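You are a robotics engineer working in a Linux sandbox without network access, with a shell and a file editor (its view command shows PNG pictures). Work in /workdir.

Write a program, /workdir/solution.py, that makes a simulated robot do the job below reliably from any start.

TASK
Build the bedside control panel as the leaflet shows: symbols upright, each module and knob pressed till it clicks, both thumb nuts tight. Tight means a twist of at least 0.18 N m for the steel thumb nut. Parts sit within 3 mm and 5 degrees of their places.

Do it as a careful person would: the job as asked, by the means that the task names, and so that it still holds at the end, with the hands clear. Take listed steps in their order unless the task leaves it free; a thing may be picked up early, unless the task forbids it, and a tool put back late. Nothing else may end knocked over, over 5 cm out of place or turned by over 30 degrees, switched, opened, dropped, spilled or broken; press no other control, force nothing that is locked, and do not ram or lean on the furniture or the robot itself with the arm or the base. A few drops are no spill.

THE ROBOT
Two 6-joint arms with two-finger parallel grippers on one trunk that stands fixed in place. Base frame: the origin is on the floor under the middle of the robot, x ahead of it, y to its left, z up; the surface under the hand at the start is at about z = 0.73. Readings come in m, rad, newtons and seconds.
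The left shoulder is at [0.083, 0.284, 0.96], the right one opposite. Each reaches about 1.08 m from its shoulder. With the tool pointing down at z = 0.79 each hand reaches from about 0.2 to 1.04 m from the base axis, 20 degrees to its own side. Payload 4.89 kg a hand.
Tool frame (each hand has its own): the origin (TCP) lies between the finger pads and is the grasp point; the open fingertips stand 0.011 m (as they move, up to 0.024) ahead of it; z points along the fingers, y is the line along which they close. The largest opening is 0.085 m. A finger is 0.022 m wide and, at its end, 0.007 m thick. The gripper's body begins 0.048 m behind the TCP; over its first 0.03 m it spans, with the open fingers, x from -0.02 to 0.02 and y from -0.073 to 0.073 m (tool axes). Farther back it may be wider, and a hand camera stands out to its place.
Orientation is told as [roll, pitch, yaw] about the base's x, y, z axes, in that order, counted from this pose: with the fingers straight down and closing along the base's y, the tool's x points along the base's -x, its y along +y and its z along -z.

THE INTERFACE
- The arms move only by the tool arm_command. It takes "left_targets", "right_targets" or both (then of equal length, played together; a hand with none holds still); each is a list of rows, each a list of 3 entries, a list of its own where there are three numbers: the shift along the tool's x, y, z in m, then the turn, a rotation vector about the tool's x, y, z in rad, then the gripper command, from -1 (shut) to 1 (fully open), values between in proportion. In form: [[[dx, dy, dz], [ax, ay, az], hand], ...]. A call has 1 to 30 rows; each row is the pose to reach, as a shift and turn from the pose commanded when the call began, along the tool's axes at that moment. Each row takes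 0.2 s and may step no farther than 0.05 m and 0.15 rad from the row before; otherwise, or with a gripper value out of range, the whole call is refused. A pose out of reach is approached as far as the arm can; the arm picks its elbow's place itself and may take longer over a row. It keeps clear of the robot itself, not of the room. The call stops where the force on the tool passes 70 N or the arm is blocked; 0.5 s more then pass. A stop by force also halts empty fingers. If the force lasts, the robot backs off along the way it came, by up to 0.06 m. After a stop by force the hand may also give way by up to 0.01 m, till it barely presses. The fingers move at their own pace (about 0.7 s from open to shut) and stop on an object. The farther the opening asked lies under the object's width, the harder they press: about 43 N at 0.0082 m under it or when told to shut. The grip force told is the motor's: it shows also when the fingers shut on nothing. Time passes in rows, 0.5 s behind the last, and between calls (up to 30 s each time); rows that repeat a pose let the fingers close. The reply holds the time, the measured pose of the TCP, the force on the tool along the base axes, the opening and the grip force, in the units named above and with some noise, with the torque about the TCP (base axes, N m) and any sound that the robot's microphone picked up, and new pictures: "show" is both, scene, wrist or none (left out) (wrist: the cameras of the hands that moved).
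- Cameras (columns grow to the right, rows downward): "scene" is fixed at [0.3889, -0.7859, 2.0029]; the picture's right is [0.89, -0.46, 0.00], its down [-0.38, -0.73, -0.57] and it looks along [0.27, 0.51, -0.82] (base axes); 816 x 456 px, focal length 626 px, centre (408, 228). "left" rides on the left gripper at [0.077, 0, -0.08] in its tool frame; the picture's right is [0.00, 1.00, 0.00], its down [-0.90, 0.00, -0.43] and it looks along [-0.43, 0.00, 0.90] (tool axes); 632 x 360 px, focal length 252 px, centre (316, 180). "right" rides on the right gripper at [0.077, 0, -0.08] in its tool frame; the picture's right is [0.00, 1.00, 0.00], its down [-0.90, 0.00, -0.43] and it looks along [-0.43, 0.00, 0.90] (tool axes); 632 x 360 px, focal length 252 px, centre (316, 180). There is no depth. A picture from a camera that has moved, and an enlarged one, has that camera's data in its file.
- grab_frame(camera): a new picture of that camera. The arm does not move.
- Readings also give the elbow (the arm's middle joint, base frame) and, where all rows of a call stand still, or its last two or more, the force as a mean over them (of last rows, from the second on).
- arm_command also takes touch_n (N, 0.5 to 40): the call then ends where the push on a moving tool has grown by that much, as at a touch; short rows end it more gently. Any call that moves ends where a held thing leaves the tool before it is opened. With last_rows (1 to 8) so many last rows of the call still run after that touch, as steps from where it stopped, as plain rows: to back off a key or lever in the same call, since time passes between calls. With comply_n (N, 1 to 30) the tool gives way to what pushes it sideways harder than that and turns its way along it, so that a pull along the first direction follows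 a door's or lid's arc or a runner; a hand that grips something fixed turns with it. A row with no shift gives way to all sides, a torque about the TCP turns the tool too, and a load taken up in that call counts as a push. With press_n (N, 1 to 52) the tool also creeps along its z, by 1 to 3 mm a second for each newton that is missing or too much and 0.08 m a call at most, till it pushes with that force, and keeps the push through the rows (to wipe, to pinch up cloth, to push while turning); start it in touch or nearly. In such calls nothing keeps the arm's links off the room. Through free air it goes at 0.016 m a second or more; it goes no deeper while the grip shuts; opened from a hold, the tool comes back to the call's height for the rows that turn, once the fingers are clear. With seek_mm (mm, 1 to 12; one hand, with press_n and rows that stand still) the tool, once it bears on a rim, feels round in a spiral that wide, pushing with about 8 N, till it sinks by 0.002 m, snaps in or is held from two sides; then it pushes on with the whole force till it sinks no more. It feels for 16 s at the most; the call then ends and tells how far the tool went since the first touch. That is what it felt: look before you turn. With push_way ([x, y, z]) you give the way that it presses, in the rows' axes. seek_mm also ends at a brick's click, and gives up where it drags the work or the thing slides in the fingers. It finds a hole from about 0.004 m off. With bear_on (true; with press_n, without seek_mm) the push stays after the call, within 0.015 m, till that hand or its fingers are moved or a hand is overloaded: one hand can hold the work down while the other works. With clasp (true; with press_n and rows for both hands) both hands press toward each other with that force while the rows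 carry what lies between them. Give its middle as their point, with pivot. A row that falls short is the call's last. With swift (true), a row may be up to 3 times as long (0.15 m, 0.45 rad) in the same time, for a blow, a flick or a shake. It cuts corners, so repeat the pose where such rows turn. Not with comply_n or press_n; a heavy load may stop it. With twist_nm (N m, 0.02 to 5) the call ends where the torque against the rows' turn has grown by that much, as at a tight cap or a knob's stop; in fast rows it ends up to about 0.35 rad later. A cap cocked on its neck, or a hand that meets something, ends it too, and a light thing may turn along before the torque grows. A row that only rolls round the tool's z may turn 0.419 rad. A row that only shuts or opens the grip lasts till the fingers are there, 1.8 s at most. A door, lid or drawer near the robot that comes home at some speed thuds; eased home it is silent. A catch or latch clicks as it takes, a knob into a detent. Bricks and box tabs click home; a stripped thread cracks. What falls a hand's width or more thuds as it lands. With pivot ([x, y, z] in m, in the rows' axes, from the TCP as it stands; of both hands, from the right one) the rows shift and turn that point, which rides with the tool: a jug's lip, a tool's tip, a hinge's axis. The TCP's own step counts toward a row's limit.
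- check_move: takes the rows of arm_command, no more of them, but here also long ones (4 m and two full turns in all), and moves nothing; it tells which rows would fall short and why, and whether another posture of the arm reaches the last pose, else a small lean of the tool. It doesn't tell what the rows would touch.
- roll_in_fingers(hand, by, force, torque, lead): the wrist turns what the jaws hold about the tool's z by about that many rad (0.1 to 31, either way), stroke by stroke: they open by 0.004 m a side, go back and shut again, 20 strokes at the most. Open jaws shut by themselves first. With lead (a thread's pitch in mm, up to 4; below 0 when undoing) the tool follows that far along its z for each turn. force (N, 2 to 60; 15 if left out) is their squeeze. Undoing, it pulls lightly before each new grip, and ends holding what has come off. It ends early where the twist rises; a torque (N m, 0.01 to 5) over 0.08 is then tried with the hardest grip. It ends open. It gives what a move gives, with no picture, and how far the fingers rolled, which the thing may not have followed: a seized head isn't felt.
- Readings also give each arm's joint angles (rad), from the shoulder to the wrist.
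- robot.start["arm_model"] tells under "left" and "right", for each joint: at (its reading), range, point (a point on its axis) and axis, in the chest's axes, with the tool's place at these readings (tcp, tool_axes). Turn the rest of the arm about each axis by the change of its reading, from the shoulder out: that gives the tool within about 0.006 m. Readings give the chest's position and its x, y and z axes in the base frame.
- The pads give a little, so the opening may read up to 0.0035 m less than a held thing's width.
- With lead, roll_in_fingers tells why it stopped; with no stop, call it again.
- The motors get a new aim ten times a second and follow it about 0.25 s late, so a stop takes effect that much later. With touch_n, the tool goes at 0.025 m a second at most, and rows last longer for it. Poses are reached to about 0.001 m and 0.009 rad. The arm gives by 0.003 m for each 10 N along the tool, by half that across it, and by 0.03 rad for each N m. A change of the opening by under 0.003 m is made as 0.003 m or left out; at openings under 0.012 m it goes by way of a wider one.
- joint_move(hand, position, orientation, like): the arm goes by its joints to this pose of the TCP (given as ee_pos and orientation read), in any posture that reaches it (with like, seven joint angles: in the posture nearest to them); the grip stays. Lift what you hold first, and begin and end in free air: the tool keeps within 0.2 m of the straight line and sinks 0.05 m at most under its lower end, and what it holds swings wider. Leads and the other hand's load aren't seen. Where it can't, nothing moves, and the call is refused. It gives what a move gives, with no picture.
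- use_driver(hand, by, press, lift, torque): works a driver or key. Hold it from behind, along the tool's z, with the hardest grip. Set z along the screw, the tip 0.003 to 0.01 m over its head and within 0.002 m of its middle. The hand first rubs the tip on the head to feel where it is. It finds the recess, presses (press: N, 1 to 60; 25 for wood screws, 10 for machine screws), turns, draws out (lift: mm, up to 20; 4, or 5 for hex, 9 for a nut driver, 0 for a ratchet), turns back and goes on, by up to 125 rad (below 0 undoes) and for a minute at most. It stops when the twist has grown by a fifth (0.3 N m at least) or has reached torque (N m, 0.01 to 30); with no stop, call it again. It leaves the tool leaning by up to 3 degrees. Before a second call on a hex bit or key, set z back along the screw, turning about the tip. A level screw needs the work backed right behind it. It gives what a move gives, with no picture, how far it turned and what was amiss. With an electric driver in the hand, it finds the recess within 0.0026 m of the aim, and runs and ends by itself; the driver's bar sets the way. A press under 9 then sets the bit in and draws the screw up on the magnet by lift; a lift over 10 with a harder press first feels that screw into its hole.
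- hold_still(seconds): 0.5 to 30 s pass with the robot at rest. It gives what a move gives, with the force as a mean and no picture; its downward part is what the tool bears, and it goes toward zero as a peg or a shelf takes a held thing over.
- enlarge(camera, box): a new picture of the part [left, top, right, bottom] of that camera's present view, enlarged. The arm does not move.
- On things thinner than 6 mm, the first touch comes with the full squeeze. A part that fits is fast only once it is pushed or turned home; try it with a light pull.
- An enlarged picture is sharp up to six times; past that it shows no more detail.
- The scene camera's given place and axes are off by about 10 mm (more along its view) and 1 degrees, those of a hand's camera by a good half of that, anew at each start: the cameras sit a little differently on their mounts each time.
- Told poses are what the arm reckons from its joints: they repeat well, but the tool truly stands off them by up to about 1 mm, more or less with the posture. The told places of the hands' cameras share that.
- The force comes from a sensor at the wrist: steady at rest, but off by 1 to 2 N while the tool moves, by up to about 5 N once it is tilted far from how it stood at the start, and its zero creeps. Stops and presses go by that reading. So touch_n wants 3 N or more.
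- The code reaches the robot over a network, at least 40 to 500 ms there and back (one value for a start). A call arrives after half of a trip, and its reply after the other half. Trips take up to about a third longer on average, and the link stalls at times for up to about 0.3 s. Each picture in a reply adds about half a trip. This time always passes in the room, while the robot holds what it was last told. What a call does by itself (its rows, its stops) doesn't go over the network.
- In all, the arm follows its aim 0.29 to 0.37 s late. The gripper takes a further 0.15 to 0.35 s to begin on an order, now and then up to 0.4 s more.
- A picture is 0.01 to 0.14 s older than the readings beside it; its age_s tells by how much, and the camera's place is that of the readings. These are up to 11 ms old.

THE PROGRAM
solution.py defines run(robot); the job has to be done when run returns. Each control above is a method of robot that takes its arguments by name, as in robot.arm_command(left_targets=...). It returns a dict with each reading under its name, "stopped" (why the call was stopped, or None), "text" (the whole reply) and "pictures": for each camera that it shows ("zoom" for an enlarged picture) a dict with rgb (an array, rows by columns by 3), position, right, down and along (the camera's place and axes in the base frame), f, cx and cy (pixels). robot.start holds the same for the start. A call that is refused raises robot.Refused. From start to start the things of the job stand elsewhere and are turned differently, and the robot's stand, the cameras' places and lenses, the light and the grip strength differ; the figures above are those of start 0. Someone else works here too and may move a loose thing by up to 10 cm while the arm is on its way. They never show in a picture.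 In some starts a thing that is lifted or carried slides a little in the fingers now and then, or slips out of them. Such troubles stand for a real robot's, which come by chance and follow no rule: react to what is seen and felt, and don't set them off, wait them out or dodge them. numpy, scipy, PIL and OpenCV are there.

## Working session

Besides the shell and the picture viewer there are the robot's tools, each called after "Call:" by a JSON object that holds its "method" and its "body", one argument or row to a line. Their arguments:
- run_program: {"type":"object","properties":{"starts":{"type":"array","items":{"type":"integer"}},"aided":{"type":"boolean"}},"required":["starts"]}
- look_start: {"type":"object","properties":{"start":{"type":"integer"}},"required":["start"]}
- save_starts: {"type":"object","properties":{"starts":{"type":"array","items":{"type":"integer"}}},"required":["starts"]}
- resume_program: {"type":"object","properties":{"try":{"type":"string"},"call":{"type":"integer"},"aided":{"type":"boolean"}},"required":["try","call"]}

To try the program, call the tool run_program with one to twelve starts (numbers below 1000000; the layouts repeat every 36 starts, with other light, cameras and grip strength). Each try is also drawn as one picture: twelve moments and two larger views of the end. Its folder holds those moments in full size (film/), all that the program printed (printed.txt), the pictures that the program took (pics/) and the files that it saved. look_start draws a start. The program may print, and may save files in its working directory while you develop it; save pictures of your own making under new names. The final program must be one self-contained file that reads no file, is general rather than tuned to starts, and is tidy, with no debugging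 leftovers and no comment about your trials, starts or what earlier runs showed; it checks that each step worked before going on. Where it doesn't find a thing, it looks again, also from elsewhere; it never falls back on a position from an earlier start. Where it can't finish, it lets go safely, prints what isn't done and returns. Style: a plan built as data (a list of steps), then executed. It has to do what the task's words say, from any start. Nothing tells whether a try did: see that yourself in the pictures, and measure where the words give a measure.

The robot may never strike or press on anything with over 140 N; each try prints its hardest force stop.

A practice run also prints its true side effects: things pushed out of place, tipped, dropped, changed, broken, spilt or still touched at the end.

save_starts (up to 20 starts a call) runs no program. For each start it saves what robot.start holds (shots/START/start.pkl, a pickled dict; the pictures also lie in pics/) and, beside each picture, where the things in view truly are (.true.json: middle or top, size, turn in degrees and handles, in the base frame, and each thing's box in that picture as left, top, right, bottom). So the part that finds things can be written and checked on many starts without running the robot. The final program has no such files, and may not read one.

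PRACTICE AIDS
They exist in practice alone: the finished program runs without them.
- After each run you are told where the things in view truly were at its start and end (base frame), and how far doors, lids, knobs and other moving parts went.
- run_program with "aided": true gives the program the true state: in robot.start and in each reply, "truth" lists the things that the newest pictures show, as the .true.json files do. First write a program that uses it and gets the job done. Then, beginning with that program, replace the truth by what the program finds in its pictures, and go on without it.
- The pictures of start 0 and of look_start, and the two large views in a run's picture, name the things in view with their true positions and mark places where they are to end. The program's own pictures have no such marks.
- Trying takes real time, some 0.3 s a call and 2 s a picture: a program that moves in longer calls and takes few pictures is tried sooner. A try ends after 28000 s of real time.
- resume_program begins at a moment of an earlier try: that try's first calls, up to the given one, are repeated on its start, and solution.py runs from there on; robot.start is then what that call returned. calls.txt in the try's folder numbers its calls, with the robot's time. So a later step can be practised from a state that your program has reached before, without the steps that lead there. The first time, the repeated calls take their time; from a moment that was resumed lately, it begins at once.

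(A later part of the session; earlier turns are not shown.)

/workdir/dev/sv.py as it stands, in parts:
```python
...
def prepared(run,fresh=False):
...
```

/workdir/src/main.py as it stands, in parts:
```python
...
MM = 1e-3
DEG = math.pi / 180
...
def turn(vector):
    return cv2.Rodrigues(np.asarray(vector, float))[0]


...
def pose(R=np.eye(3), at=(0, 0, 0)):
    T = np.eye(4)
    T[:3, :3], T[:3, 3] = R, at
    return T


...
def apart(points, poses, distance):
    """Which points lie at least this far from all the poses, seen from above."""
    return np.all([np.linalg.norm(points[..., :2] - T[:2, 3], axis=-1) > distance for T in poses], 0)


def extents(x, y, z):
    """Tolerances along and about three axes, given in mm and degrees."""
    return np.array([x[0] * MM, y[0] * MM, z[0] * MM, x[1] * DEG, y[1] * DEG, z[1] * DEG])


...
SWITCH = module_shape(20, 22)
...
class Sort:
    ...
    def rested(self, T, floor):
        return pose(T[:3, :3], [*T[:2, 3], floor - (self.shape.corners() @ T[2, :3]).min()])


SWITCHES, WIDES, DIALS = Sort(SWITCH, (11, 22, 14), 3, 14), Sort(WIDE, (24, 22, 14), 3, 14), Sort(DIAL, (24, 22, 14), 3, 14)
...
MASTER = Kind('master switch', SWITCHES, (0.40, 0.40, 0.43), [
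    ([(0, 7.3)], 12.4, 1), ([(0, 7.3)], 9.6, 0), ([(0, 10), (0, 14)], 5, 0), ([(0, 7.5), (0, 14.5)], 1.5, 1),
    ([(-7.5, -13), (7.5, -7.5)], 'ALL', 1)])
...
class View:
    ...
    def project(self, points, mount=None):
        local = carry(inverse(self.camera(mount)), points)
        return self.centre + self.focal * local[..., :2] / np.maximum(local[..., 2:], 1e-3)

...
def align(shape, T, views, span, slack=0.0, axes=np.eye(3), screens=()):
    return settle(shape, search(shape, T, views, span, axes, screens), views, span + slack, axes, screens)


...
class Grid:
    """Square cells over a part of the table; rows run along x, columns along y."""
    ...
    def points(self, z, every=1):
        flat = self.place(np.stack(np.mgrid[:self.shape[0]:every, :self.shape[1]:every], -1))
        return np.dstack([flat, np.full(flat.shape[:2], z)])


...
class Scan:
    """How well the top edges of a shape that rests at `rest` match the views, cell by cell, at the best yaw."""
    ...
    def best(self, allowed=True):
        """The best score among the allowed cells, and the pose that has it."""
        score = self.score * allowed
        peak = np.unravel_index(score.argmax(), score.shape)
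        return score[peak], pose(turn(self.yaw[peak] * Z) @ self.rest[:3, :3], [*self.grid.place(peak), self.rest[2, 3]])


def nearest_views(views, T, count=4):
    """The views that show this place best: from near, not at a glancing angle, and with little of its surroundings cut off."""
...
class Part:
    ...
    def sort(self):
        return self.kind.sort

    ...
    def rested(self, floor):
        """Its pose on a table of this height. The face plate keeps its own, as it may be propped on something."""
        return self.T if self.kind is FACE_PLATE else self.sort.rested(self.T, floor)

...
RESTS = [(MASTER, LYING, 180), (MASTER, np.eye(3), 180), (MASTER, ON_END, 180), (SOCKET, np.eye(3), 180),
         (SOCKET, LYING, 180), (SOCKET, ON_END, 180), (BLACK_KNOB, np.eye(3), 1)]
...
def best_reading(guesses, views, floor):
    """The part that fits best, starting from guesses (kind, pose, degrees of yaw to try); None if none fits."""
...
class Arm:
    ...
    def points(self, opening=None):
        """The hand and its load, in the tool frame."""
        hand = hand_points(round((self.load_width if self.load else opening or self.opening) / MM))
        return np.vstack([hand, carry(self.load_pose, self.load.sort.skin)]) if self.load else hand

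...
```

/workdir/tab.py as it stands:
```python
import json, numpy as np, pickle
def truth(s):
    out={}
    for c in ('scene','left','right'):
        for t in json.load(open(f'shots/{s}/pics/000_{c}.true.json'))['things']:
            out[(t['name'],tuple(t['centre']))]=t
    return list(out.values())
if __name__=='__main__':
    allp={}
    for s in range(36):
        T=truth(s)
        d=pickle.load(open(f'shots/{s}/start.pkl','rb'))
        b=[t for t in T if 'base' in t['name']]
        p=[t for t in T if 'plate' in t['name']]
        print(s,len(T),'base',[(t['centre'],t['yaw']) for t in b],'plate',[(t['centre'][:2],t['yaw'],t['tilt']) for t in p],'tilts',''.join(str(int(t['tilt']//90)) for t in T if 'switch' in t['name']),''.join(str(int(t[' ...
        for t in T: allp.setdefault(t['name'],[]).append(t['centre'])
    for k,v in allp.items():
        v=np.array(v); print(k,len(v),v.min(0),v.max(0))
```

Call:
{"method": "run_program", "body": {
  "starts": [219,220,222,223,226,227,228,229,230,231,233,234]
}}

```text
start 219: the program ran to its end; ended at 1348 s after 577 calls; force stops 0; side effects: none; picture: runs/039_start219/film.png
truly, at the start (base frame, m): bedside panel base middle [0.745, -0.009, 0.752], turned -96.0 degrees; face plate middle [0.785, -0.391, 0.743], turned 84.0 degrees; reading lamp switch middle [0.905, 0.374, 0.741], turned -6.0 degrees; ceiling light switch middle [0.538, 0.42, 0.741], turned 12.0 degrees; master switch middle [0.616, 0.106, 0.741], turned -18.0 degrees; night light switch middle [0.643, 0.448, 0.741], turned 73.0 degrees; privacy switch middle [0.878, 0.073, 0.741], turned -32.0 degrees; maid call switch middle [1.039, 0.297, 0.741], turned 39.0 degrees; ceiling light switch middle [0.766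, 0.386, 0.741], turned -132.0 degrees; reading lamp switch middle [0.896, 0.203, 0.741], turned -116.0 degrees; thermostat module middle [0.616, 0.212, 0.748], turned -146.0 degrees; thermostat knob middle [0.618, 0.035, 0.738], turned -20.0 degrees; socket module middle [0.843, 0.462, 0.744], turned -130.0 degrees; charger module middle [0.954, 0.272, 0.744], turned -79.0 degrees; fan speed module middle [0.751, 0.252, 0.748], turned -17.0 degrees; fan speed knob middle [0.563, -0.116, 0.738], turned 100.0 degrees
truly, at the end (base frame, m): bedside panel base middle [0.745, -0.009, 0.752], turned -96.0 degrees; face plate middle [0.745, -0.008, 0.769], turned 84.0 degrees; reading lamp switch middle [0.721, 0.084, 0.756], turned -96.0 degrees; ceiling light switch middle [0.718, 0.058, 0.756], turned -96.0 degrees; master switch middle [0.715, 0.033, 0.756], turned -96.0 degrees; night light switch middle [0.713, 0.007, 0.756], turned -96.0 degrees; privacy switch middle [0.71, -0.018, 0.756], turned -96.0 degrees; maid call switch middle [0.707, -0.043, 0.756], turned -97.0 degrees; ceiling light switch middle [0.705, -0.069, 0.756], turned -96.0 degrees; reading lamp switch middle [0.702, -0.094, 0.756], turned -96.0 degrees; thermostat module middle [0.787, 0.064, 0.761], turned -96.0 degrees; thermostat knob middle [0.787, 0.064, 0.779], turned -31.0 degrees; socket module middle [0.782, 0.013, 0.756], turned -96.0 degrees; charger module middle [0.776, -0.038, 0.756], turned -96.0 degrees; fan speed module middle [0.771, -0.088, 0.76], turned -96.0 degrees; fan speed knob middle [0.771, -0.088, 0.778], turned 32.0 degrees
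Trying again: the fingers missed the ceiling light switch.
The panel is built.

start 220: the program ran to its end; ended at 1177 s after 569 calls; force stops 0; side effects: none; picture: runs/039_start220/film.png
truly, at the start (base frame, m): bedside panel base middle [0.565, -0.102, 0.752], turned -166.0 degrees; face plate middle [0.692, -0.415, 0.743], turned 122.0 degrees; reading lamp switch middle [0.64, 0.3, 0.741], turned -10.0 degrees; ceiling light switch middle [0.842, 0.064, 0.741], turned 139.0 degrees; master switch middle [0.799, 0.323, 0.741], turned -176.0 degrees; night light switch middle [0.803, 0.232, 0.741], turned -102.0 degrees; privacy switch middle [0.981, 0.237, 0.741], turned 27.0 degrees; maid call switch middle [0.688, 0.111, 0.741], turned 180.0 degrees; ceiling light switch middle [0.634, 0.182, 0.741], turned -22.0 degrees; reading lamp switch middle [0.706, 0.22, 0.741], turned 43.0 degrees; thermostat module middle [0.611, 0.38, 0.748], turned -35.0 degrees; thermostat knob middle [0.849, -0.1, 0.738], turned 11.0 degrees; socket module middle [0.774, 0.138, 0.744], turned -88.0 degrees; charger module middle [0.734, 0.366, 0.744], turned -17.0 degrees; fan speed module middle [0.767, -0.089, 0.748], turned -143.0 degrees; fan speed knob middle [0.786, -0.156, 0.738], turned 63.0 degrees
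truly, at the end (base frame, m): bedside panel base middle [0.565, -0.102, 0.752], turned -166.0 degrees; face plate middle [0.565, -0.102, 0.769], turned -166.0 degrees; reading lamp switch middle [0.47, -0.091, 0.756], turned -166.0 degrees; ceiling light switch middle [0.495, -0.085, 0.756], turned -166.0 degrees; master switch middle [0.594, -0.06, 0.756], turned -166.0 degrees; night light switch middle [0.569, -0.066, 0.756], turned -165.0 degrees; privacy switch middle [0.545, -0.073, 0.756], turned -166.0 degrees; maid call switch middle [0.52, -0.079, 0.756], turned -166.0 degrees; ceiling light switch middle [0.619, -0.054, 0.756], turned -166.0 degrees; reading lamp switch middle [0.644, -0.048, 0.756], turned -166.0 degrees; thermostat module middle [0.648, -0.117, 0.76], turned -165.0 degrees; thermostat knob middle [0.648, -0.117, 0.778], turned 26.0 degrees; socket module middle [0.598, -0.129, 0.756], turned -166.0 degrees; charger module middle [0.549, -0.142, 0.756], turned -167.0 degrees; fan speed module middle [0.499, -0.154, 0.76], turned -165.0 degrees; fan speed knob middle [0.499, -0.154, 0.778], turned 57.0 degrees
Trying again: the fingers missed the reading lamp switch.
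The panel is built.

start 222: the program ran to its end; ended at 1208 s after 537 calls; force stops 0; side effects: none; picture: runs/039_start222/film.png
truly, at the start (base frame, m): bedside panel base middle [0.6, -0.112, 0.752], turned -99.0 degrees; face plate middle [0.717, -0.453, 0.743], turned -166.0 degrees; reading lamp switch middle [0.444, -0.013, 0.741], turned 84.0 degrees; ceiling light switch middle [0.544, 0.434, 0.741], turned 159.0 degrees; master switch middle [0.662, 0.296, 0.741], turned -27.0 degrees; night light switch middle [0.472, 0.322, 0.741], turned 137.0 degrees; privacy switch middle [0.715, 0.173, 0.741], turned 163.0 degrees; maid call switch middle [0.412, 0.11, 0.741], turned 0.0 degrees; ceiling light switch middle [0.612, 0.378, 0.741], turned -138.0 degrees; reading lamp switch middle [0.636, 0.213, 0.741], turned 52.0 degrees; thermostat module middle [0.52, 0.148, 0.748], turned -25.0 degrees; thermostat knob middle [0.737, -0.288, 0.738], turned -175.0 degrees; socket module middle [0.776, 0.294, 0.744], turned 135.0 degrees; charger module middle [0.71, 0.101, 0.744], turned 17.0 degrees; fan speed module middle [0.74, -0.131, 0.748], turned 171.0 degrees; fan speed knob middle [0.442, -0.181, 0.738], turned -26.0 degrees
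truly, at the end (base frame, m): bedside panel base middle [0.6, -0.112, 0.752], turned -99.0 degrees; face plate middle [0.6, -0.112, 0.769], turned -99.0 degrees; reading lamp switch middle [0.581, -0.018, 0.756], turned -100.0 degrees; ceiling light switch middle [0.577, -0.043, 0.756], turned -99.0 degrees; master switch middle [0.573, -0.069, 0.756], turned -99.0 degrees; night light switch middle [0.568, -0.094, 0.756], turned -100.0 degrees; privacy switch middle [0.564, -0.119, 0.756], turned -99.0 degrees; maid call switch middle [0.56, -0.144, 0.756], turned -100.0 degrees; ceiling light switch middle [0.556, -0.169, 0.756], turned -99.0 degrees; reading lamp switch middle [0.552, -0.194, 0.756], turned -99.0 degrees; thermostat module middle [0.646, -0.042, 0.76], turned -99.0 degrees; thermostat knob middle [0.646, -0.042, 0.778], turned 152.0 degrees; socket module middle [0.638, -0.092, 0.756], turned 80.0 degrees; charger module middle [0.629, -0.143, 0.756], turned -100.0 degrees; fan speed module middle [0.621, -0.193, 0.76], turned -98.0 degrees; fan speed knob middle [0.621, -0.193, 0.778], turned -95.0 degrees
The panel is built.

start 223: the program ran to its end; ended at 1357 s after 592 calls; force stops 0; side effects: none; picture: runs/039_start223/film.png
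truly, at the start (base frame, m): bedside panel base middle [0.659, -0.102, 0.752], turned 126.0 degrees; face plate middle [0.734, -0.452, 0.743], turned -171.0 degrees; reading lamp switch middle [0.931, 0.414, 0.741], turned -38.0 degrees; ceiling light switch middle [0.727, 0.309, 0.741], turned -59.0 degrees; master switch middle [0.741, 0.377, 0.741], turned 92.0 degrees; night light switch middle [0.802, 0.156, 0.741], turned -163.0 degrees; privacy switch middle [0.929, 0.046, 0.741], turned -146.0 degrees; maid call switch middle [0.925, -0.041, 0.741], turned 169.0 degrees; ceiling light switch middle [0.653, 0.191, 0.741], turned -100.0 degrees; reading lamp switch middle [0.854, 0.274, 0.741], turned -4.0 degrees; thermostat module middle [1.017, 0.289, 0.748], turned 4.0 degrees; thermostat knob middle [0.843, -0.088, 0.738], turned -165.0 degrees; socket module middle [0.891, 0.137, 0.744], turned 44.0 degrees; charger module middle [0.92, 0.221, 0.744], turned -147.0 degrees; fan speed module middle [0.849, 0.052, 0.748], turned 1.0 degrees; fan speed knob middle [0.877, -0.267, 0.738], turned 73.0 degrees
truly, at the end (base frame, m): bedside panel base middle [0.661, -0.103, 0.752], turned 125.0 degrees; face plate middle [0.66, -0.103, 0.769], turned 126.0 degrees; reading lamp switch middle [0.74, -0.156, 0.756], turned 125.0 degrees; ceiling light switch middle [0.651, -0.032, 0.756], turned 125.0 degrees; master switch middle [0.71, -0.115, 0.756], turned 125.0 degrees; night light switch middle [0.696, -0.094, 0.756], turned 126.0 degrees; privacy switch middle [0.681, -0.073, 0.756], turned 125.0 degrees; maid call switch middle [0.666, -0.052, 0.756], turned 125.0 degrees; ceiling light switch middle [0.725, -0.136, 0.756], turned 126.0 degrees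; reading lamp switch middle [0.637, -0.011, 0.756], turned 125.0 degrees; thermostat module middle [0.677, -0.185, 0.76], turned 126.0 degrees; thermostat knob middle [0.677, -0.185, 0.778], turned 164.0 degrees; socket module middle [0.648, -0.144, 0.756], turned -54.0 degrees; charger module middle [0.618, -0.102, 0.756], turned 125.0 degrees; fan speed module middle [0.589, -0.061, 0.76], turned 126.0 degrees; fan speed knob middle [0.589, -0.061, 0.778], turned 140.0 degrees
The panel is built.

start 226: the program ran to its end; ended at 1160 s after 574 calls; force stops 0; side effects: none; picture: runs/039_start226/film.png
truly, at the start (base frame, m): bedside panel base middle [0.786, -0.102, 0.752], turned -83.0 degrees; face plate middle [0.821, -0.45, 0.743], turned 161.0 degrees; reading lamp switch middle [0.737, 0.193, 0.741], turned 1.0 degrees; ceiling light switch middle [0.594, 0.254, 0.741], turned -18.0 degrees; master switch middle [0.835, 0.438, 0.741], turned -66.0 degrees; night light switch middle [0.905, 0.091, 0.741], turned 40.0 degrees; privacy switch middle [0.574, 0.043, 0.741], turned -123.0 degrees; maid call switch middle [0.926, -0.006, 0.741], turned -1.0 degrees; ceiling light switch middle [0.679, 0.257, 0.741], turned 74.0 degrees; reading lamp switch middle [0.783, 0.094, 0.741], turned 141.0 degrees; thermostat module middle [0.84, 0.293, 0.748], turned -65.0 degrees; thermostat knob middle [0.92, -0.193, 0.738], turned -48.0 degrees; socket module middle [0.941, -0.124, 0.744], turned 95.0 degrees; charger module middle [0.926, 0.252, 0.744], turned 23.0 degrees; fan speed module middle [1.049, 0.127, 0.748], turned -13.0 degrees; fan speed knob middle [0.646, -0.216, 0.738], turned 97.0 degrees
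truly, at the end (base frame, m): bedside panel base middle [0.786, -0.102, 0.752], turned -83.0 degrees; face plate middle [0.786, -0.102, 0.769], turned 96.0 degrees; reading lamp switch middle [0.742, -0.017, 0.756], turned -83.0 degrees; ceiling light switch middle [0.745, -0.042, 0.756], turned -83.0 degrees; master switch middle [0.748, -0.068, 0.756], turned -83.0 degrees; night light switch middle [0.751, -0.093, 0.756], turned -83.0 degrees; privacy switch middle [0.754, -0.118, 0.756], turned -83.0 degrees; maid call switch middle [0.757, -0.144, 0.756], turned -83.0 degrees; ceiling light switch middle [0.76, -0.169, 0.756], turned -84.0 degrees; reading lamp switch middle [0.762, -0.194, 0.756], turned -84.0 degrees; thermostat module middle [0.811, -0.022, 0.76], turned -83.0 degrees; thermostat knob middle [0.811, -0.022, 0.778], turned -43.0 degrees; socket module middle [0.817, -0.072, 0.756], turned 97.0 degrees; charger module middle [0.823, -0.123, 0.756], turned -83.0 degrees; fan speed module middle [0.829, -0.174, 0.76], turned -83.0 degrees; fan speed knob middle [0.829, -0.174, 0.778], turned 104.0 degrees
The panel is built.

start 227: the program ran to its end; ended at 1237 s after 566 calls; force stops 0; side effects: none; picture: runs/039_start227/film.png
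truly, at the start (base frame, m): bedside panel base middle [0.782, -0.018, 0.752], turned -90.0 degrees; face plate middle [0.866, -0.41, 0.743], turned 64.0 degrees; reading lamp switch middle [0.944, 0.376, 0.741], turned 18.0 degrees; ceiling light switch middle [0.568, 0.119, 0.741], turned -98.0 degrees; master switch middle [0.774, 0.466, 0.741], turned -164.0 degrees; night light switch middle [0.78, 0.216, 0.741], turned 61.0 degrees; privacy switch middle [0.636, 0.186, 0.741], turned -10.0 degrees; maid call switch middle [0.84, 0.284, 0.741], turned 115.0 degrees; ceiling light switch middle [0.94, 0.241, 0.741], turned -94.0 degrees; reading lamp switch middle [0.8, 0.37, 0.741], turned -145.0 degrees; thermostat module middle [0.872, 0.206, 0.748], turned -104.0 degrees; thermostat knob middle [0.578, 0.029, 0.738], turned 161.0 degrees; socket module middle [0.918, -0.053, 0.744], turned -5.0 degrees; charger module middle [0.931, 0.083, 0.744], turned -119.0 degrees; fan speed module middle [0.649, -0.03, 0.748], turned 133.0 degrees; fan speed knob middle [0.922, -0.15, 0.738], turned -1.0 degrees
truly, at the end (base frame, m): bedside panel base middle [0.782, -0.018, 0.752], turned -90.0 degrees; face plate middle [0.781, -0.017, 0.769], turned 90.0 degrees; reading lamp switch middle [0.748, -0.107, 0.756], turned -90.0 degrees; ceiling light switch middle [0.748, 0.046, 0.756], turned -90.0 degrees; master switch middle [0.748, 0.021, 0.756], turned -90.0 degrees; night light switch middle [0.748, -0.005, 0.756], turned -90.0 degrees; privacy switch middle [0.748, -0.03, 0.756], turned -90.0 degrees; maid call switch middle [0.748, -0.056, 0.756], turned -90.0 degrees; ceiling light switch middle [0.748, -0.081, 0.756], turned -90.0 degrees; reading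 lamp switch middle [0.748, 0.072, 0.756], turned -90.0 degrees; thermostat module middle [0.816, 0.059, 0.76], turned -90.0 degrees; thermostat knob middle [0.816, 0.059, 0.778], turned 159.0 degrees; socket module middle [0.816, 0.008, 0.756], turned -91.0 degrees; charger module middle [0.816, -0.043, 0.756], turned -90.0 degrees; fan speed module middle [0.816, -0.094, 0.761], turned -90.0 degrees; fan speed knob middle [0.816, -0.094, 0.779], turned -2.0 degrees
Trying again: the master switch is no longer where it was.
The panel is built.

start 228: the program ran to its end; ended at 1408 s after 643 calls; force stops 0; side effects: none; picture: runs/039_start228/film.png
truly, at the start (base frame, m): bedside panel base middle [0.782, -0.067, 0.752], turned -90.0 degrees; face plate middle [0.865, -0.469, 0.743], turned 177.0 degrees; reading lamp switch middle [0.766, 0.131, 0.741], turned -52.0 degrees; ceiling light switch middle [0.696, 0.143, 0.741], turned -27.0 degrees; master switch middle [0.841, 0.396, 0.741], turned 88.0 degrees; night light switch middle [0.791, 0.239, 0.741], turned -49.0 degrees; privacy switch middle [0.894, 0.25, 0.741], turned 9.0 degrees; maid call switch middle [0.62, 0.144, 0.741], turned 67.0 degrees; ceiling light switch middle [0.938, 0.341, 0.741], turned 8.0 degrees; reading lamp switch middle [0.982, 0.206, 0.741], turned 1.0 degrees; thermostat module middle [1.058, 0.248, 0.748], turned -27.0 degrees; thermostat knob middle [0.944, -0.026, 0.738], turned 5.0 degrees; socket module middle [0.62, -0.039, 0.744], turned 121.0 degrees; charger module middle [0.935, 0.116, 0.744], turned 160.0 degrees; fan speed module middle [0.773, -0.25, 0.748], turned 5.0 degrees; fan speed knob middle [0.895, -0.111, 0.738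], turned 84.0 degrees
truly, at the end (base frame, m): bedside panel base middle [0.782, -0.068, 0.752], turned -90.0 degrees; face plate middle [0.783, -0.069, 0.769], turned 90.0 degrees; reading lamp switch middle [0.748, -0.157, 0.756], turned -90.0 degrees; ceiling light switch middle [0.748, -0.004, 0.756], turned -90.0 degrees; master switch middle [0.748, -0.029, 0.756], turned -90.0 degrees; night light switch middle [0.748, -0.055, 0.756], turned -90.0 degrees; privacy switch middle [0.748, -0.08, 0.756], turned -90.0 degrees; maid call switch middle [0.748, -0.106, 0.756], turned -90.0 degrees; ceiling light switch middle [0.748, -0.131, 0.756], turned -90.0 degrees; reading lamp switch middle [0.748, 0.022, 0.756], turned -90.0 degrees; thermostat module middle [0.816, 0.009, 0.76], turned -90.0 degrees; thermostat knob middle [0.816, 0.009, 0.778], turned 117.0 degrees; socket module middle [0.816, -0.042, 0.756], turned 91.0 degrees; charger module middle [0.816, -0.093, 0.756], turned -90.0 degrees; fan speed module middle [0.816, -0.144, 0.76], turned -90.0 degrees; fan speed knob middle [0.816, -0.144, 0.778], turned 81.0 degrees
Trying again: the charger module slipped out of the fingers.
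Trying again: the charger module slipped out of the fingers.
The panel is built.

start 229: the program ran to its end; ended at 1143 s after 553 calls; force stops 0; side effects: none; picture: runs/039_start229/film.png
truly, at the start (base frame, m): bedside panel base middle [0.629, -0.081, 0.752], turned -49.0 degrees; face plate middle [0.522, -0.429, 0.743], turned -172.0 degrees; reading lamp switch middle [0.627, 0.127, 0.741], turned -159.0 degrees; ceiling light switch middle [0.696, 0.205, 0.741], turned 156.0 degrees; master switch middle [0.556, 0.252, 0.741], turned -169.0 degrees; night light switch middle [0.558, 0.337, 0.741], turned -11.0 degrees; privacy switch middle [0.545, 0.13, 0.741], turned 138.0 degrees; maid call switch middle [0.642, 0.323, 0.741], turned -46.0 degrees; ceiling light switch middle [0.635, 0.219, 0.741], turned -19.0 degrees; reading lamp switch middle [0.475, 0.273, 0.741], turned 28.0 degrees; thermostat module middle [0.677, 0.429, 0.748], turned -167.0 degrees; thermostat knob middle [0.453, -0.208, 0.738], turned -76.0 degrees; socket module middle [0.842, 0.184, 0.744], turned 4.0 degrees; charger module middle [0.815, 0.283, 0.744], turned 154.0 degrees; fan speed module middle [0.732, 0.138, 0.748], turned -176.0 degrees; fan speed knob middle [0.378, -0.193, 0.738], turned -45.0 degrees
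truly, at the end (base frame, m): bedside panel base middle [0.629, -0.081, 0.752], turned -49.0 degrees; face plate middle [0.629, -0.081, 0.769], turned 131.0 degrees; reading lamp switch middle [0.662, -0.171, 0.756], turned -49.0 degrees; ceiling light switch middle [0.645, -0.151, 0.756], turned -49.0 degrees; master switch middle [0.578, -0.074, 0.756], turned -49.0 degrees; night light switch middle [0.595, -0.094, 0.756], turned -49.0 degrees; privacy switch middle [0.612, -0.113, 0.756], turned -49.0 degrees; maid call switch middle [0.628, -0.132, 0.756], turned -49.0 degrees; ceiling light switch middle [0.562, -0.055, 0.756], turned -49.0 degrees; reading lamp switch middle [0.545, -0.036, 0.756], turned -49.0 degrees; thermostat module middle [0.605, -0.001, 0.76], turned -49.0 degrees; thermostat knob middle [0.605, -0.001, 0.778], turned -37.0 degrees; socket module middle [0.638, -0.039, 0.756], turned -50.0 degrees; charger module middle [0.671, -0.078, 0.756], turned -49.0 degrees; fan speed module middle [0.705, -0.117, 0.76], turned -49.0 degrees; fan speed knob middle [0.705, -0.117, 0.778], turned -66.0 degrees
The panel is built.

start 230: the program ran to its end; ended at 1210 s after 529 calls; force stops 0; side effects: none; picture: runs/039_start230/film.png
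truly, at the start (base frame, m): bedside panel base middle [0.534, -0.025, 0.752], turned 173.0 degrees; face plate middle [0.577, -0.404, 0.743], turned -115.0 degrees; reading lamp switch middle [0.704, 0.192, 0.741], turned -37.0 degrees; ceiling light switch middle [0.611, 0.14, 0.741], turned 119.0 degrees; master switch middle [0.74, 0.112, 0.741], turned -135.0 degrees; night light switch middle [0.534, 0.168, 0.741], turned 81.0 degrees; privacy switch middle [0.607, -0.201, 0.741], turned -127.0 degrees; maid call switch middle [0.425, 0.17, 0.741], turned -4.0 degrees; ceiling light switch middle [0.483, 0.109, 0.741], turned 164.0 degrees; reading lamp switch middle [0.458, 0.392, 0.741], turned 175.0 degrees; thermostat module middle [0.351, 0.202, 0.748], turned -54.0 degrees; thermostat knob middle [0.417, -0.149, 0.738], turned 68.0 degrees; socket module middle [0.734, 0.374, 0.744], turned 53.0 degrees; charger module middle [0.629, 0.263, 0.744], turned -58.0 degrees; fan speed module middle [0.758, 0.019, 0.748], turned 114.0 degrees; fan speed knob middle [0.72, -0.135, 0.738], turned -159.0 degrees
truly, at the end (base frame, m): bedside panel base middle [0.532, -0.024, 0.752], turned 174.0 degrees; face plate middle [0.532, -0.025, 0.769], turned 174.0 degrees; reading lamp switch middle [0.625, 0.0, 0.756], turned 174.0 degrees; ceiling light switch middle [0.473, 0.016, 0.756], turned 173.0 degrees; master switch middle [0.574, 0.005, 0.756], turned 174.0 degrees; night light switch middle [0.549, 0.008, 0.756], turned 174.0 degrees; privacy switch middle [0.523, 0.011, 0.756], turned 174.0 degrees; maid call switch middle [0.498, 0.014, 0.756], turned 174.0 degrees; ceiling light switch middle [0.599, 0.002, 0.756], turned 174.0 degrees;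 reading lamp switch middle [0.447, 0.019, 0.756], turned 174.0 degrees; thermostat module middle [0.604, -0.067, 0.761], turned 174.0 degrees; thermostat knob middle [0.604, -0.067, 0.779], turned 61.0 degrees; socket module middle [0.554, -0.061, 0.756], turned -6.0 degrees; charger module middle [0.503, -0.055, 0.756], turned 174.0 degrees; fan speed module middle [0.452, -0.05, 0.76], turned 174.0 degrees; fan speed knob middle [0.452, -0.05, 0.778], turned -135.0 degrees
The panel is built.

start 231: the program ran to its end; ended at 1222 s after 550 calls; force stops 0; side effects: none; picture: runs/039_start231/film.png
truly, at the start (base frame, m): bedside panel base middle [0.62, -0.01, 0.752], turned -2.0 degrees; face plate middle [0.621, -0.387, 0.743], turned 172.0 degrees; reading lamp switch middle [0.776, -0.172, 0.741], turned 3.0 degrees; ceiling light switch middle [0.767, 0.289, 0.741], turned 163.0 degrees; master switch middle [0.696, 0.316, 0.741], turned 178.0 degrees; night light switch middle [0.494, 0.316, 0.741], turned 55.0 degrees; privacy switch middle [0.957, 0.227, 0.741], turned 129.0 degrees; maid call switch middle [0.62, 0.219, 0.741], turned 89.0 degrees; ceiling light switch middle [0.547, 0.39, 0.741], turned 177.0 degrees; reading lamp switch middle [0.518, 0.224, 0.741], turned 38.0 degrees; thermostat module middle [0.804, 0.132, 0.748], turned -174.0 degrees; thermostat knob middle [0.844, -0.094, 0.738], turned 102.0 degrees; socket module middle [0.704, 0.138, 0.744], turned 136.0 degrees; charger module middle [0.511, 0.114, 0.744], turned -1.0 degrees; fan speed module middle [0.605, 0.142, 0.748], turned 18.0 degrees; fan speed knob middle [0.453, -0.158, 0.738], turned 73.0 degrees
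truly, at the end (base frame, m): bedside panel base middle [0.62, -0.01, 0.752], turned -2.0 degrees; face plate middle [0.621, -0.01, 0.769], turned 177.0 degrees; reading lamp switch middle [0.529, -0.041, 0.756], turned -2.0 degrees; ceiling light switch middle [0.555, -0.042, 0.756], turned -2.0 degrees; master switch middle [0.58, -0.043, 0.756], turned -2.0 degrees; night light switch middle [0.606, -0.044, 0.756], turned -3.0 degrees; privacy switch middle [0.631, -0.045, 0.756], turned -3.0 degrees; maid call switch middle [0.657, -0.046, 0.756], turned -2.0 degrees; ceiling light switch middle [0.682, -0.047, 0.756], turned -2.0 degrees; reading lamp switch middle [0.708, -0.048, 0.756], turned -2.0 degrees; thermostat module middle [0.545, 0.027, 0.76], turned -3.0 degrees; thermostat knob middle [0.545, 0.027, 0.778], turned 80.0 degrees; socket module middle [0.596, 0.025, 0.756], turned -3.0 degrees; charger module middle [0.647, 0.022, 0.756], turned -2.0 degrees; fan speed module middle [0.698, 0.02, 0.76], turned -3.0 degrees; fan speed knob middle [0.698, 0.02, 0.778], turned 41.0 degrees
Trying again: the ceiling light switch is no longer where it was.
The panel is built.

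start 233: the program ran to its end; ended at 2562 s after 1057 calls; force stops 0; side effects: none; picture: runs/039_start233/film.png
truly, at the start (base frame, m): bedside panel base middle [0.732, -0.068, 0.752], turned -90.0 degrees; face plate middle [0.782, -0.43, 0.743], turned -132.0 degrees; reading lamp switch middle [0.783, 0.268, 0.741], turned 178.0 degrees; ceiling light switch middle [0.79, 0.183, 0.741], turned -128.0 degrees; master switch middle [0.881, 0.274, 0.741], turned -77.0 degrees; night light switch middle [0.584, 0.084, 0.741], turned -116.0 degrees; privacy switch middle [0.802, 0.124, 0.744], turned -75.0 degrees; maid call switch middle [0.741, 0.447, 0.741], turned 42.0 degrees; ceiling light switch middle [0.864, 0.199, 0.741], turned 138.0 degrees; reading lamp switch middle [0.563, 0.348, 0.741], turned -77.0 degrees; thermostat module middle [0.974, 0.251, 0.748], turned -67.0 degrees; thermostat knob middle [0.857, -0.162, 0.738], turned 59.0 degrees; socket module middle [0.849, 0.04, 0.744], turned 177.0 degrees; charger module middle [0.626, 0.243, 0.744], turned 133.0 degrees; fan speed module middle [0.89, -0.075, 0.748], turned -2.0 degrees; fan speed knob middle [0.587, 0.023, 0.738], turned -131.0 degrees
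truly, at the end (base frame, m): bedside panel base middle [0.732, -0.068, 0.752], turned -90.0 degrees; face plate middle [0.732, -0.068, 0.769], turned -90.0 degrees; reading lamp switch middle [0.698, 0.022, 0.756], turned -90.0 degrees; ceiling light switch middle [0.698, -0.004, 0.756], turned -90.0 degrees; master switch middle [0.698, -0.029, 0.756], turned -90.0 degrees; night light switch middle [0.698, -0.055, 0.756], turned -90.0 degrees; privacy switch middle [0.698, -0.08, 0.756], turned -90.0 degrees; maid call switch middle [0.698, -0.106, 0.756], turned -90.0 degrees; ceiling light switch middle [0.698, -0.131, 0.756], turned -90.0 degrees; reading lamp switch middle [0.698, -0.157, 0.756], turned -90.0 degrees; thermostat module middle [0.766, 0.009, 0.76], turned -90.0 degrees; thermostat knob middle [0.766, 0.009, 0.778], turned 56.0 degrees; socket module middle [0.766, -0.042, 0.756], turned 90.0 degrees; charger module middle [0.766, -0.093, 0.756], turned -90.0 degrees; fan speed module middle [0.766, -0.144, 0.76], turned -90.0 degrees; fan speed knob middle [0.766, -0.144, 0.778], turned -131.0 degrees
Trying again: the privacy switch is not to be seen.
Trying again: the privacy switch is not to be seen.
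Trying again: the privacy switch is not to be seen.
Trying again: the privacy switch is not to be seen.
Trying again: the privacy switch is not to be seen.
Trying again: the privacy switch is not to be seen.
Trying again: the privacy switch is not to be seen.
Trying again: the privacy switch is not to be seen.
Trying again: the privacy switch is not to be seen.
Trying again: the part in the fingers is not an upright ceiling light switch.
The panel is built.

start 234: the program ran to its end; ended at 1273 s after 571 calls; force stops 0; side effects: none; picture: runs/039_start234/film.png
truly, at the start (base frame, m): bedside panel base middle [0.563, -0.084, 0.752], turned -90.0 degrees; face plate middle [0.697, -0.465, 0.743], turned 157.0 degrees; reading lamp switch middle [0.437, 0.255, 0.741], turned -66.0 degrees; ceiling light switch middle [0.371, 0.087, 0.741], turned 172.0 degrees; master switch middle [0.63, 0.406, 0.741], turned 16.0 degrees; night light switch middle [0.501, 0.291, 0.741], turned -12.0 degrees; privacy switch middle [0.734, 0.157, 0.741], turned 33.0 degrees; maid call switch middle [0.515, 0.199, 0.741], turned -110.0 degrees; ceiling light switch middle [0.432, 0.049, 0.741], turned 25.0 degrees; reading lamp switch middle [0.499, 0.098, 0.741], turned -56.0 degrees; thermostat module middle [0.711, 0.35, 0.748], turned -114.0 degrees; thermostat knob middle [0.709, -0.019, 0.738], turned -125.0 degrees; socket module middle [0.788, 0.24, 0.744], turned 38.0 degrees; charger module middle [0.658, 0.156, 0.744], turned 100.0 degrees; fan speed module middle [0.71, 0.084, 0.748], turned 14.0 degrees; fan speed knob middle [0.56, -0.277, 0.738], turned -17.0 degrees
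truly, at the end (base frame, m): bedside panel base middle [0.563, -0.084, 0.752], turned -90.0 degrees; face plate middle [0.562, -0.084, 0.769], turned 90.0 degrees; reading lamp switch middle [0.529, 0.005, 0.756], turned -90.0 degrees; ceiling light switch middle [0.529, -0.02, 0.756], turned -90.0 degrees; master switch middle [0.529, -0.046, 0.756], turned -91.0 degrees; night light switch middle [0.529, -0.071, 0.756], turned -90.0 degrees; privacy switch middle [0.528, -0.097, 0.756], turned -91.0 degrees; maid call switch middle [0.528, -0.122, 0.756], turned -90.0 degrees; ceiling light switch middle [0.528, -0.148, 0.756], turned -90.0 degrees; reading lamp switch middle [0.528, -0.173, 0.756], turned -90.0 degrees; thermostat module middle [0.597, -0.008, 0.76], turned -91.0 degrees; thermostat knob middle [0.597, -0.008, 0.778], turned -155.0 degrees; socket module middle [0.597, -0.059, 0.756], turned 90.0 degrees; charger module middle [0.596, -0.11, 0.756], turned -90.0 degrees; fan speed module middle [0.596, -0.161, 0.76], turned -91.0 degrees; fan speed knob middle [0.596, -0.161, 0.778], turned 48.0 degrees
Trying again: the fingers met something at the socket module.
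Trying again: the ceiling light switch is no longer where it was.
The panel is built.
```

```bash
cd /workdir; python dev/au.py '039*' | cut -c1-230; grep -c leant runs/039*/log.txt | tr '\n' ' '; grep -n -i "privacy\|TROUBLE\|stock\|stray\|STEP" runs/039_start233/log.txt | cut -c1-160 | head -120
```

```text
039_start219 no click: [] nuts: ['| 0.23 0.24 0.29 0.37 0.41 0.43', '| 0.22 0.27 0.34 0.41 0.41'] []
      165 the fingers missed the ceiling light switch
039_start220 no click: [] nuts: ['| 0.24 0.25 0.3 0.37 0.4 0.52 0.5', '| 0.23 0.26 0.34 0.35 0.39 0.42 0.41'] []
      355 the fingers missed the reading lamp switch
039_start222 no click: [] nuts: ['| 0.24 0.28 0.31 0.41 0.44 0.49', '| 0.26 0.26 0.32 0.35 0.44 0.46'] []
039_start223 no click: [] nuts: ['| 0.2 0.23 0.29 0.32 0.36 0.42', '| 0.17 0.23 0.24 0.3 0.42 0.4'] []
039_start226 no click: [] nuts: ['| 0.15 0.21 0.29 0.31 0.37 0.4', '| 0.13 0.21 0.23 0.32 0.38 0.41'] []
039_start227 no click: [] nuts: ['| 0.21 0.25 0.32 0.37 0.38 0.47', '| 0.18 0.24 0.3 0.32 0.37 0.43 0.46'] []
      206 the master switch is no longer where it was
039_start228 no click: [] nuts: ['| 0.22 0.22 0.25 0.29 0.38 0.4 0.49', '| 0.24 0.24 0.33 0.35 0.43 0.5 0.42 0.33'] []
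      121 the charger module slipped out of the fingers; 162 the charger module slipped out of the fingers
039_start229 no click: [] nuts: ['| 0.17 0.27 0.29 0.4 0.45 0.46', '| 0.22 0.27 0.35 0.42 0.47'] []
039_start230 no click: [] nuts: ['| 0.21 0.27 0.34 0.4 0.43 0.46', '| 0.25 0.31 0.35 0.41 0.45'] []
039_start231 no click: [] nuts: ['| 0.21 0.23 0.28 0.38 0.38 0.37 0.33 0.29 0.21', '| 0.17 0.18 0.25 0.32 0.39 0.37 0.34 0.32 0.26'] []
      164 the ceiling light switch is no longer where it was
039_start233 no click: [] nuts: ['| 0.21 0.28 0.32 0.39 0.42', '| 0.17 0.27 0.33 0.4 0.45 0.46'] []
      312 the privacy switch is not to be seen ; 361 the privacy switch is not to be seen ; 409 the privacy switch is not to be seen ; 458 the privacy switch is not to be seen ; 809 the part in the fingers is not an upright ceilin
039_start234 no click: [] nuts: ['| 0.25 0.28 0.36 0.37 0.4 0.39 0.38 0.3 0.31', '| 0.23 0.32 0.34 0.36 0.41 0.46'] []
      78 the fingers met something at the socket module; 198 the ceiling light switch is no longer where it was
runs/039_start219/log.txt:0 runs/039_start220/log.txt:0 runs/039_start222/log.txt:0 runs/039_start223/log.txt:0 runs/039_start226/log.txt:0 runs/039_start227/log.txt:0 runs/039_start228/log.txt:0 runs/039_start229/log.txt:0 runs/039_start230/log.txt:0 runs/039_start231/log.txt:0 runs/039_start233/log.txt:0 runs/039_start234/log.txt:0 1:[0 0] STEP look_over None cpu 1 mem 107
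6:[60 108] stock 16 cpu 38
23:[60 108] STEP bring_near None cpu 38 mem 232
24:[60 108] STEP snap_in thermostat module cpu 38 mem 232
62:[86 183] STEP snap_in socket module cpu 40 mem 232
85:[102 211] STEP snap_in charger module cpu 40 mem 232
107:[117 238] STEP snap_in fan speed module cpu 41 mem 232
127:[133 268] STEP snap_in reading lamp switch cpu 42 mem 232
181:[171 346] STEP snap_in ceiling light switch cpu 44 mem 232
221:[199 402] STEP snap_in master switch cpu 45 mem 232
277:[236 472] STEP snap_in night light switch cpu 47 mem 232
317:[265 522] STEP snap_in privacy switch cpu 49 mem 232
318:[290 552] stock 10 cpu 113
329:[301 602] stock 10 cpu 125
335:[301 602]   round stray None
336:[301 602]   stray None cpu 139
337:[312 649] stock 10 cpu 140
339:[312 649]   round stray None
340:[312 649]   stray None cpu 154
341:[312 649] TROUBLE the privacy switch is not to be seen None 
342:[338 694] stock 9 cpu 212
352:[350 748] stock 9 cpu 228
358:[350 748]   round stray None
359:[350 748]   stray None cpu 241
360:[361 798] stock 9 cpu 243
362:[361 798]   round stray None
363:[361 798]   stray None cpu 258
364:[361 798] TROUBLE the privacy switch is not to be seen None 
365:[387 846] stock 9 cpu 317
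375:[398 896] stock 9 cpu 330
381:[398 896]   round stray None
382:[398 896]   stray None cpu 345
383:[409 946] stock 9 cpu 347
385:[409 946]   round stray None
386:[409 946]   stray None cpu 362
387:[409 946] TROUBLE the privacy switch is not to be seen None 
388:[435 993] stock 9 cpu 406
398:[447 1048] stock 9 cpu 417
404:[447 1048]   round stray None
405:[447 1048]   stray None cpu 433
406:[458 1096] stock 9 cpu 434
408:[458 1096]   round stray None
409:[458 1096]   stray None cpu 449
410:[458 1096] TROUBLE the privacy switch is not to be seen None 
411:[484 1143] stock 9 cpu 515
421:[496 1197] stock 9 cpu 526
427:[496 1197]   round stray None
428:[496 1197]   stray None cpu 541
429:[506 1238] stock 9 cpu 542
431:[506 1238]   round stray None
432:[506 1238]   stray None cpu 557
433:[506 1238] TROUBLE the privacy switch is not to be seen None 
434:[532 1284] stock 9 cpu 632
444:[543 1334] stock 9 cpu 653
450:[543 1334]   round stray None
451:[543 1334]   stray None cpu 668
452:[554 1386] stock 9 cpu 670
454:[554 1386]   round stray None
455:[554 1386]   stray None cpu 685
456:[554 1386] TROUBLE the privacy switch is not to be seen None 
457:[580 1431] stock 10 cpu 760
468:[592 1487] stock 10 cpu 774
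474:[592 1487]   round stray None
475:[592 1487]   stray None cpu 788
476:[603 1536] stock 10 cpu 789
478:[603 1536]   round stray None
479:[603 1536]   stray None cpu 804
480:[603 1536] TROUBLE the privacy switch is not to be seen None 
481:[629 1580] stock 10 cpu 880
492:[641 1636] stock 10 cpu 901
498:[641 1636]   round stray None
499:[641 1636]   stray None cpu 915
500:[651 1682] stock 10 cpu 917
502:[651 1682]   round stray None
503:[651 1682]   stray None cpu 931
504:[651 1682] TROUBLE the privacy switch is not to be seen None 
505:[677 1729] stock 10 cpu 1008
516:[688 1779] stock 10 cpu 1020
522:[688 1779]   round stray None
523:[688 1779]   stray None cpu 1035
524:[699 1828] stock 10 cpu 1040
526:[699 1828]   round stray None
527:[699 1828]   stray None cpu 1054
528:[699 1828] TROUBLE the privacy switch is not to be seen None 
529:[725 1880] stock 11 cpu 1128
540:[725 1880]       privacy switch (0.8119 0.1271 0.7432) up[0 0 1] sup 0.60 [13.9, 18.0]
542:[728 1916]    read False privacy switch (0.8029 0.1243 0.7431) up[0 0 1] sup 0.97 [-0.9, 10.8]
544:[730 1920]    read True privacy switch (0.8026 0.1249 0.7429) up[0 0 1] sup 0.89 [-0.2, 16.3]
548:[733 1928]   picked privacy switch left cost 1.8 hold z [ 0.  0. -1.] y [-0. -1. -0.] up [ 0. -0.  1.]
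559:[740 1939]    read True privacy switch (0.6503 0.1750 0.7429) up[0 0 1] sup 0.94 [1.2, 17.5]
563:[743 1948]   picked privacy switch left cost 0.0 hold z [-0. -0. -1.] y [-0. -1.  0.] up [0. 0. 1.]
580:[753 1965] STEP snap_in maid call switch cpu 1130 mem 268
618:[779 2017] STEP snap_in ceiling light switch cpu 1131 mem 268
662:[809 2079] TROUBLE the part in the fingers is not an upright ceiling light switch None 
696:[833 2115] STEP snap_in reading lamp switch cpu 1134 mem 268
750:[873 2190] STEP lay_on face plate cpu 1136 mem 268
770:[889 2219] STEP screw_on steel thumb nut cpu 1136 mem 268
847:[962 2371] STEP screw_on steel thumb nut cpu 1138 mem 268
910:[1026 2505] STEP snap_in thermostat knob cpu 1139 mem 268
930:[1041 2530] STEP snap_in fan speed knob cpu 1139 mem 268
950:[1055 2555] TROUBLE the work ends None 
```

```bash
cd /workdir/dev; export OMP_NUM_THREADS=1 OPENBLAS_NUM_THREADS=1; sed -n 3,22p ../runs/039_start233/log.txt | cut -c1-150; sed -n '318,335p;529,541p' ../runs/039_start233/log.txt | cut -c1-150; cat > t47.py <<'E'
from sv import *
w,views,_=prepared('039_start233'); floor=w.room.floor
T0=SWITCHES.rested(pose(turn(-75*DEG*Z),(.8025,.1245,0)),floor)
near=nearest_views(views,T0); ims=[]
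for v in near:
    u=v.project(T0[None,:3,3])[0]; im=cv2.getRectSubPix(v.pixels,(100,100),tuple(map(float,u))); ims.append(cv2.resize(im,None,fx=4,fy=4,interpolation=cv2.INTER_CUBIC))
cv2.imwrite('/workdir/v/a.png',np.hstack(ims).clip(0,255).astype(np.uint8)[...,::-1])
print(align(SWITCH,T0,near,extents((3,0),(3,0),(0,8))))
p=best_reading([(MASTER,T0,8)],near,floor); print(p and (p.kind.name,p.support,p.misfit[p.kind]))
grid=Grid(T0[:2,3]-.1,T0[:2,3]+.1,1.8*MM)
for kind,R,yaws in RESTS:
    s=Scan(kind.sort.shape,kind.sort.rested(pose(R),floor),range(0,yaws,10),views,grid)
    sc,T=s.best(~apart(grid.points(0),[T0],.03)); sc2,T2=s.best(~apart(grid.points(0),[T0],.004)); print(kind.name,R[2].round(),'%.2f'%sc,((T-T0)[:3,3]*1000).round(),round(math.degrees(math.atan2(T[1,1],T[0,1]))-90),'| %.2f'%sc2,round(math.degrees(math.atan2(T2[1,1],T2[0,1]))-90))
E
timeout 500 python t47.py
```

```text
[47 75] calibrate 5 (0.7325 -0.0670 0.7285) 0.95 [ 5.5 -1.   9.   1.5  9.7 -4.8] yaw -90.01
[60 108] calibrate 5 (0.7326 -0.0677 0.7295) 0.97 [-0.8  0.9 13.8 -1.4  3.1 -7.8] yaw -89.97
[60 108]    find_leaflet SHEET sup 0.79 d [2.6 3.8 1.3] w [ 0.1  0.2 -0.6] (1.0206 -0.0368 0.8603)
[60 108] stock 16 cpu 38
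[60 108]       face plate (0.7830 -0.4302 0.7297) up[0 0 1] sup 1.00 [0.0]
[60 108]       socket module (0.8493 0.0404 0.7434) up[0 0 1] sup 0.93 [-5.0, 3.4]
[60 108]       thermostat module (0.9744 0.2524 0.7433) up[0 0 1] sup 0.93 [-4.6, 5.4]
[60 108]       thermostat knob (0.8572 -0.1610 0.7368) up[0 0 1] sup 0.86 [2.5, 14.6]
[60 108]       charger module (0.6261 0.2435 0.7431) up[0 0 1] sup 0.90 [-3.4, 7.5]
[60 108]       reading lamp switch (0.7833 0.2687 0.7405) up[-1  0  0] sup 0.95 [1.8, 5.7]
[60 108]       maid call switch (0.7410 0.4474 0.7406) up[1 0 0] sup 0.97 [3.8, 9.9]
[60 108]       reading lamp switch (0.5636 0.3483 0.7408) up[-1  0  0] sup 0.91 [2.3, 5.6]
[60 108]       fan speed knob (0.5878 0.0227 0.7371) up[0 0 1] sup 0.97 [3.4, 12.5]
[60 108]       night light switch (0.5846 0.0842 0.7404) up[-1  0  0] sup 0.97 [3.4, 8.3]
[60 108]       steel thumb nut (0.9012 -0.0163 0.7360) up[0 0 1] sup 0.84 [-2.7, 10.5]
[60 108]       steel thumb nut (0.8389 -0.2167 0.7363) up[0 0 1] sup 0.86 [-2.4, 8.3]
[60 108]       ceiling light switch (0.8639 0.1994 0.7403) up[1 0 0] sup 0.91 [3.2, 6.0]
[60 108]       master switch (0.8811 0.2753 0.7404) up[-1  0  0] sup 0.95 [4.0, 7.6]
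[60 108]       fan speed module (0.8911 -0.0752 0.7434) up[0 0 1] sup 0.74 [-1.3, 10.5]
[60 108]       ceiling light switch (0.7908 0.1843 0.7405) up[-1  0  0] sup 0.92 [2.2, 5.6]
[290 552] stock 10 cpu 113
[290 552]       face plate (0.7830 -0.4298 0.7297) up[0 0 1] sup 1.00 [0.0]
[290 552]       thermostat knob (0.8579 -0.1613 0.7368) up[0 0 1] sup 0.86 [2.5, 14.6]
[290 552]       maid call switch (0.7408 0.4473 0.7413) up[1 0 0] sup 0.97 [3.8, 9.9]
[290 552]       reading lamp switch (0.5635 0.3488 0.7410) up[-1  0  0] sup 0.91 [2.3, 5.6]
[290 552]       fan speed knob (0.5882 0.0228 0.7368) up[0 0 1] sup 0.97 [3.4, 12.5]
[290 552]       steel thumb nut (0.9014 -0.0160 0.7358) up[0 0 1] sup 0.84 [-2.7, 10.5]
[290 552]       steel thumb nut (0.8390 -0.2165 0.7367) up[0 0 1] sup 0.86 [-2.4, 8.3]
[290 552]       ceiling light switch (0.8641 0.1997 0.7406) up[1 0 0] sup 0.91 [3.2, 6.0]
[290 552]       thermostat knob (0.8196 0.1270 0.7372) up[ 0  0 -1] sup 0.63 [11.1, 14.6]
[290 552]       thermostat knob (0.7906 0.1205 0.7417) up[1 0 0] sup 0.73 [13.1, 16.8]
[301 602] stock 10 cpu 125
[301 602]       thermostat knob (0.8580 -0.1617 0.7375) up[0 0 1] sup 0.86 [2.5, 14.6]
[301 602]       fan speed knob (0.5882 0.0228 0.7368) up[0 0 1] sup 0.97 [3.4, 12.5]
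[301 602]       steel thumb nut (0.9014 -0.0160 0.7358) up[0 0 1] sup 0.84 [-2.7, 10.5]
[301 602]       steel thumb nut (0.8390 -0.2165 0.7367) up[0 0 1] sup 0.86 [-2.4, 8.3]
[301 602]       thermostat knob (0.7906 0.1205 0.7417) up[1 0 0] sup 0.73 [13.1, 16.8]
[301 602]   round stray None
[725 1880] stock 11 cpu 1128
[725 1880]       face plate (0.7829 -0.4300 0.7299) up[0 0 1] sup 1.00 [0.0]
[725 1880]       thermostat knob (0.8579 -0.1612 0.7370) up[0 0 1] sup 0.86 [2.5, 14.6]
[725 1880]       maid call switch (0.7410 0.4473 0.7404) up[1 0 0] sup 0.97 [3.8, 9.9]
[725 1880]       reading lamp switch (0.5634 0.3483 0.7411) up[-1  0  0] sup 0.91 [2.3, 5.6]
[725 1880]       fan speed knob (0.5879 0.0229 0.7367) up[0 0 1] sup 0.97 [3.4, 12.5]
[725 1880]       steel thumb nut (0.9011 -0.0166 0.7362) up[0 0 1] sup 0.84 [-2.7, 10.5]
[725 1880]       steel thumb nut (0.8390 -0.2169 0.7366) up[0 0 1] sup 0.86 [-2.4, 8.3]
[725 1880]       ceiling light switch (0.8638 0.1995 0.7405) up[1 0 0] sup 0.91 [3.2, 6.0]
[725 1880]       thermostat knob (0.7899 0.1228 0.7413) up[1 0 0] sup 0.73 [13.1, 16.8]
[725 1880]       steel thumb nut (1.1604 0.2155 0.7414) up[1 0 0] sup 0.70 [8.7, 12.6]
[725 1880]       privacy switch (0.8119 0.1271 0.7432) up[0 0 1] sup 0.60 [13.9, 18.0]
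[728 1916]    inspect SWITCH sup 0.97 d [-9.  -2.8  0.6] w [-0.   0.  -0.9] (0.8029 0.1243 0.7431)
(array([[ 0.25850798,  0.96600912,  0.        ,  0.80276746],
       [-0.96600912,  0.25850798,  0.        ,  0.1242906 ],
       [ 0.        ,  0.        ,  1.        ,  0.74302458],
       [ 0.        ,  0.        ,  0.        ,  1.        ]]), np.float64(0.9662631449073252))
('privacy switch', np.float64(0.9641539193564392), np.float64(-4.634114984142915))
master switch [1. 0. 0.] 0.27 [ 4. -5. -3.] -260 | 0.26 -260
master switch [0. 0. 1.] 0.32 [ 3. 12.  0.] -250 | 0.21 -260
master switch [0. 1. 0.] 0.22 [-17. -17.   8.] -250 | 0.12 10
socket module [0. 0. 1.] 0.43 [-5. 12.  0.] -250 | 0.26 20
socket module [1. 0. 0.] 0.20 [ -8. -26.  10.] -260 | 0.12 -230
socket module [0. 1. 0.] 0.22 [ -6. -24.   8.] 10 | 0.11 20
fan speed knob [0. 0. 1.] 0.23 [15.  6. -6.] 0 | 0.14 0
```

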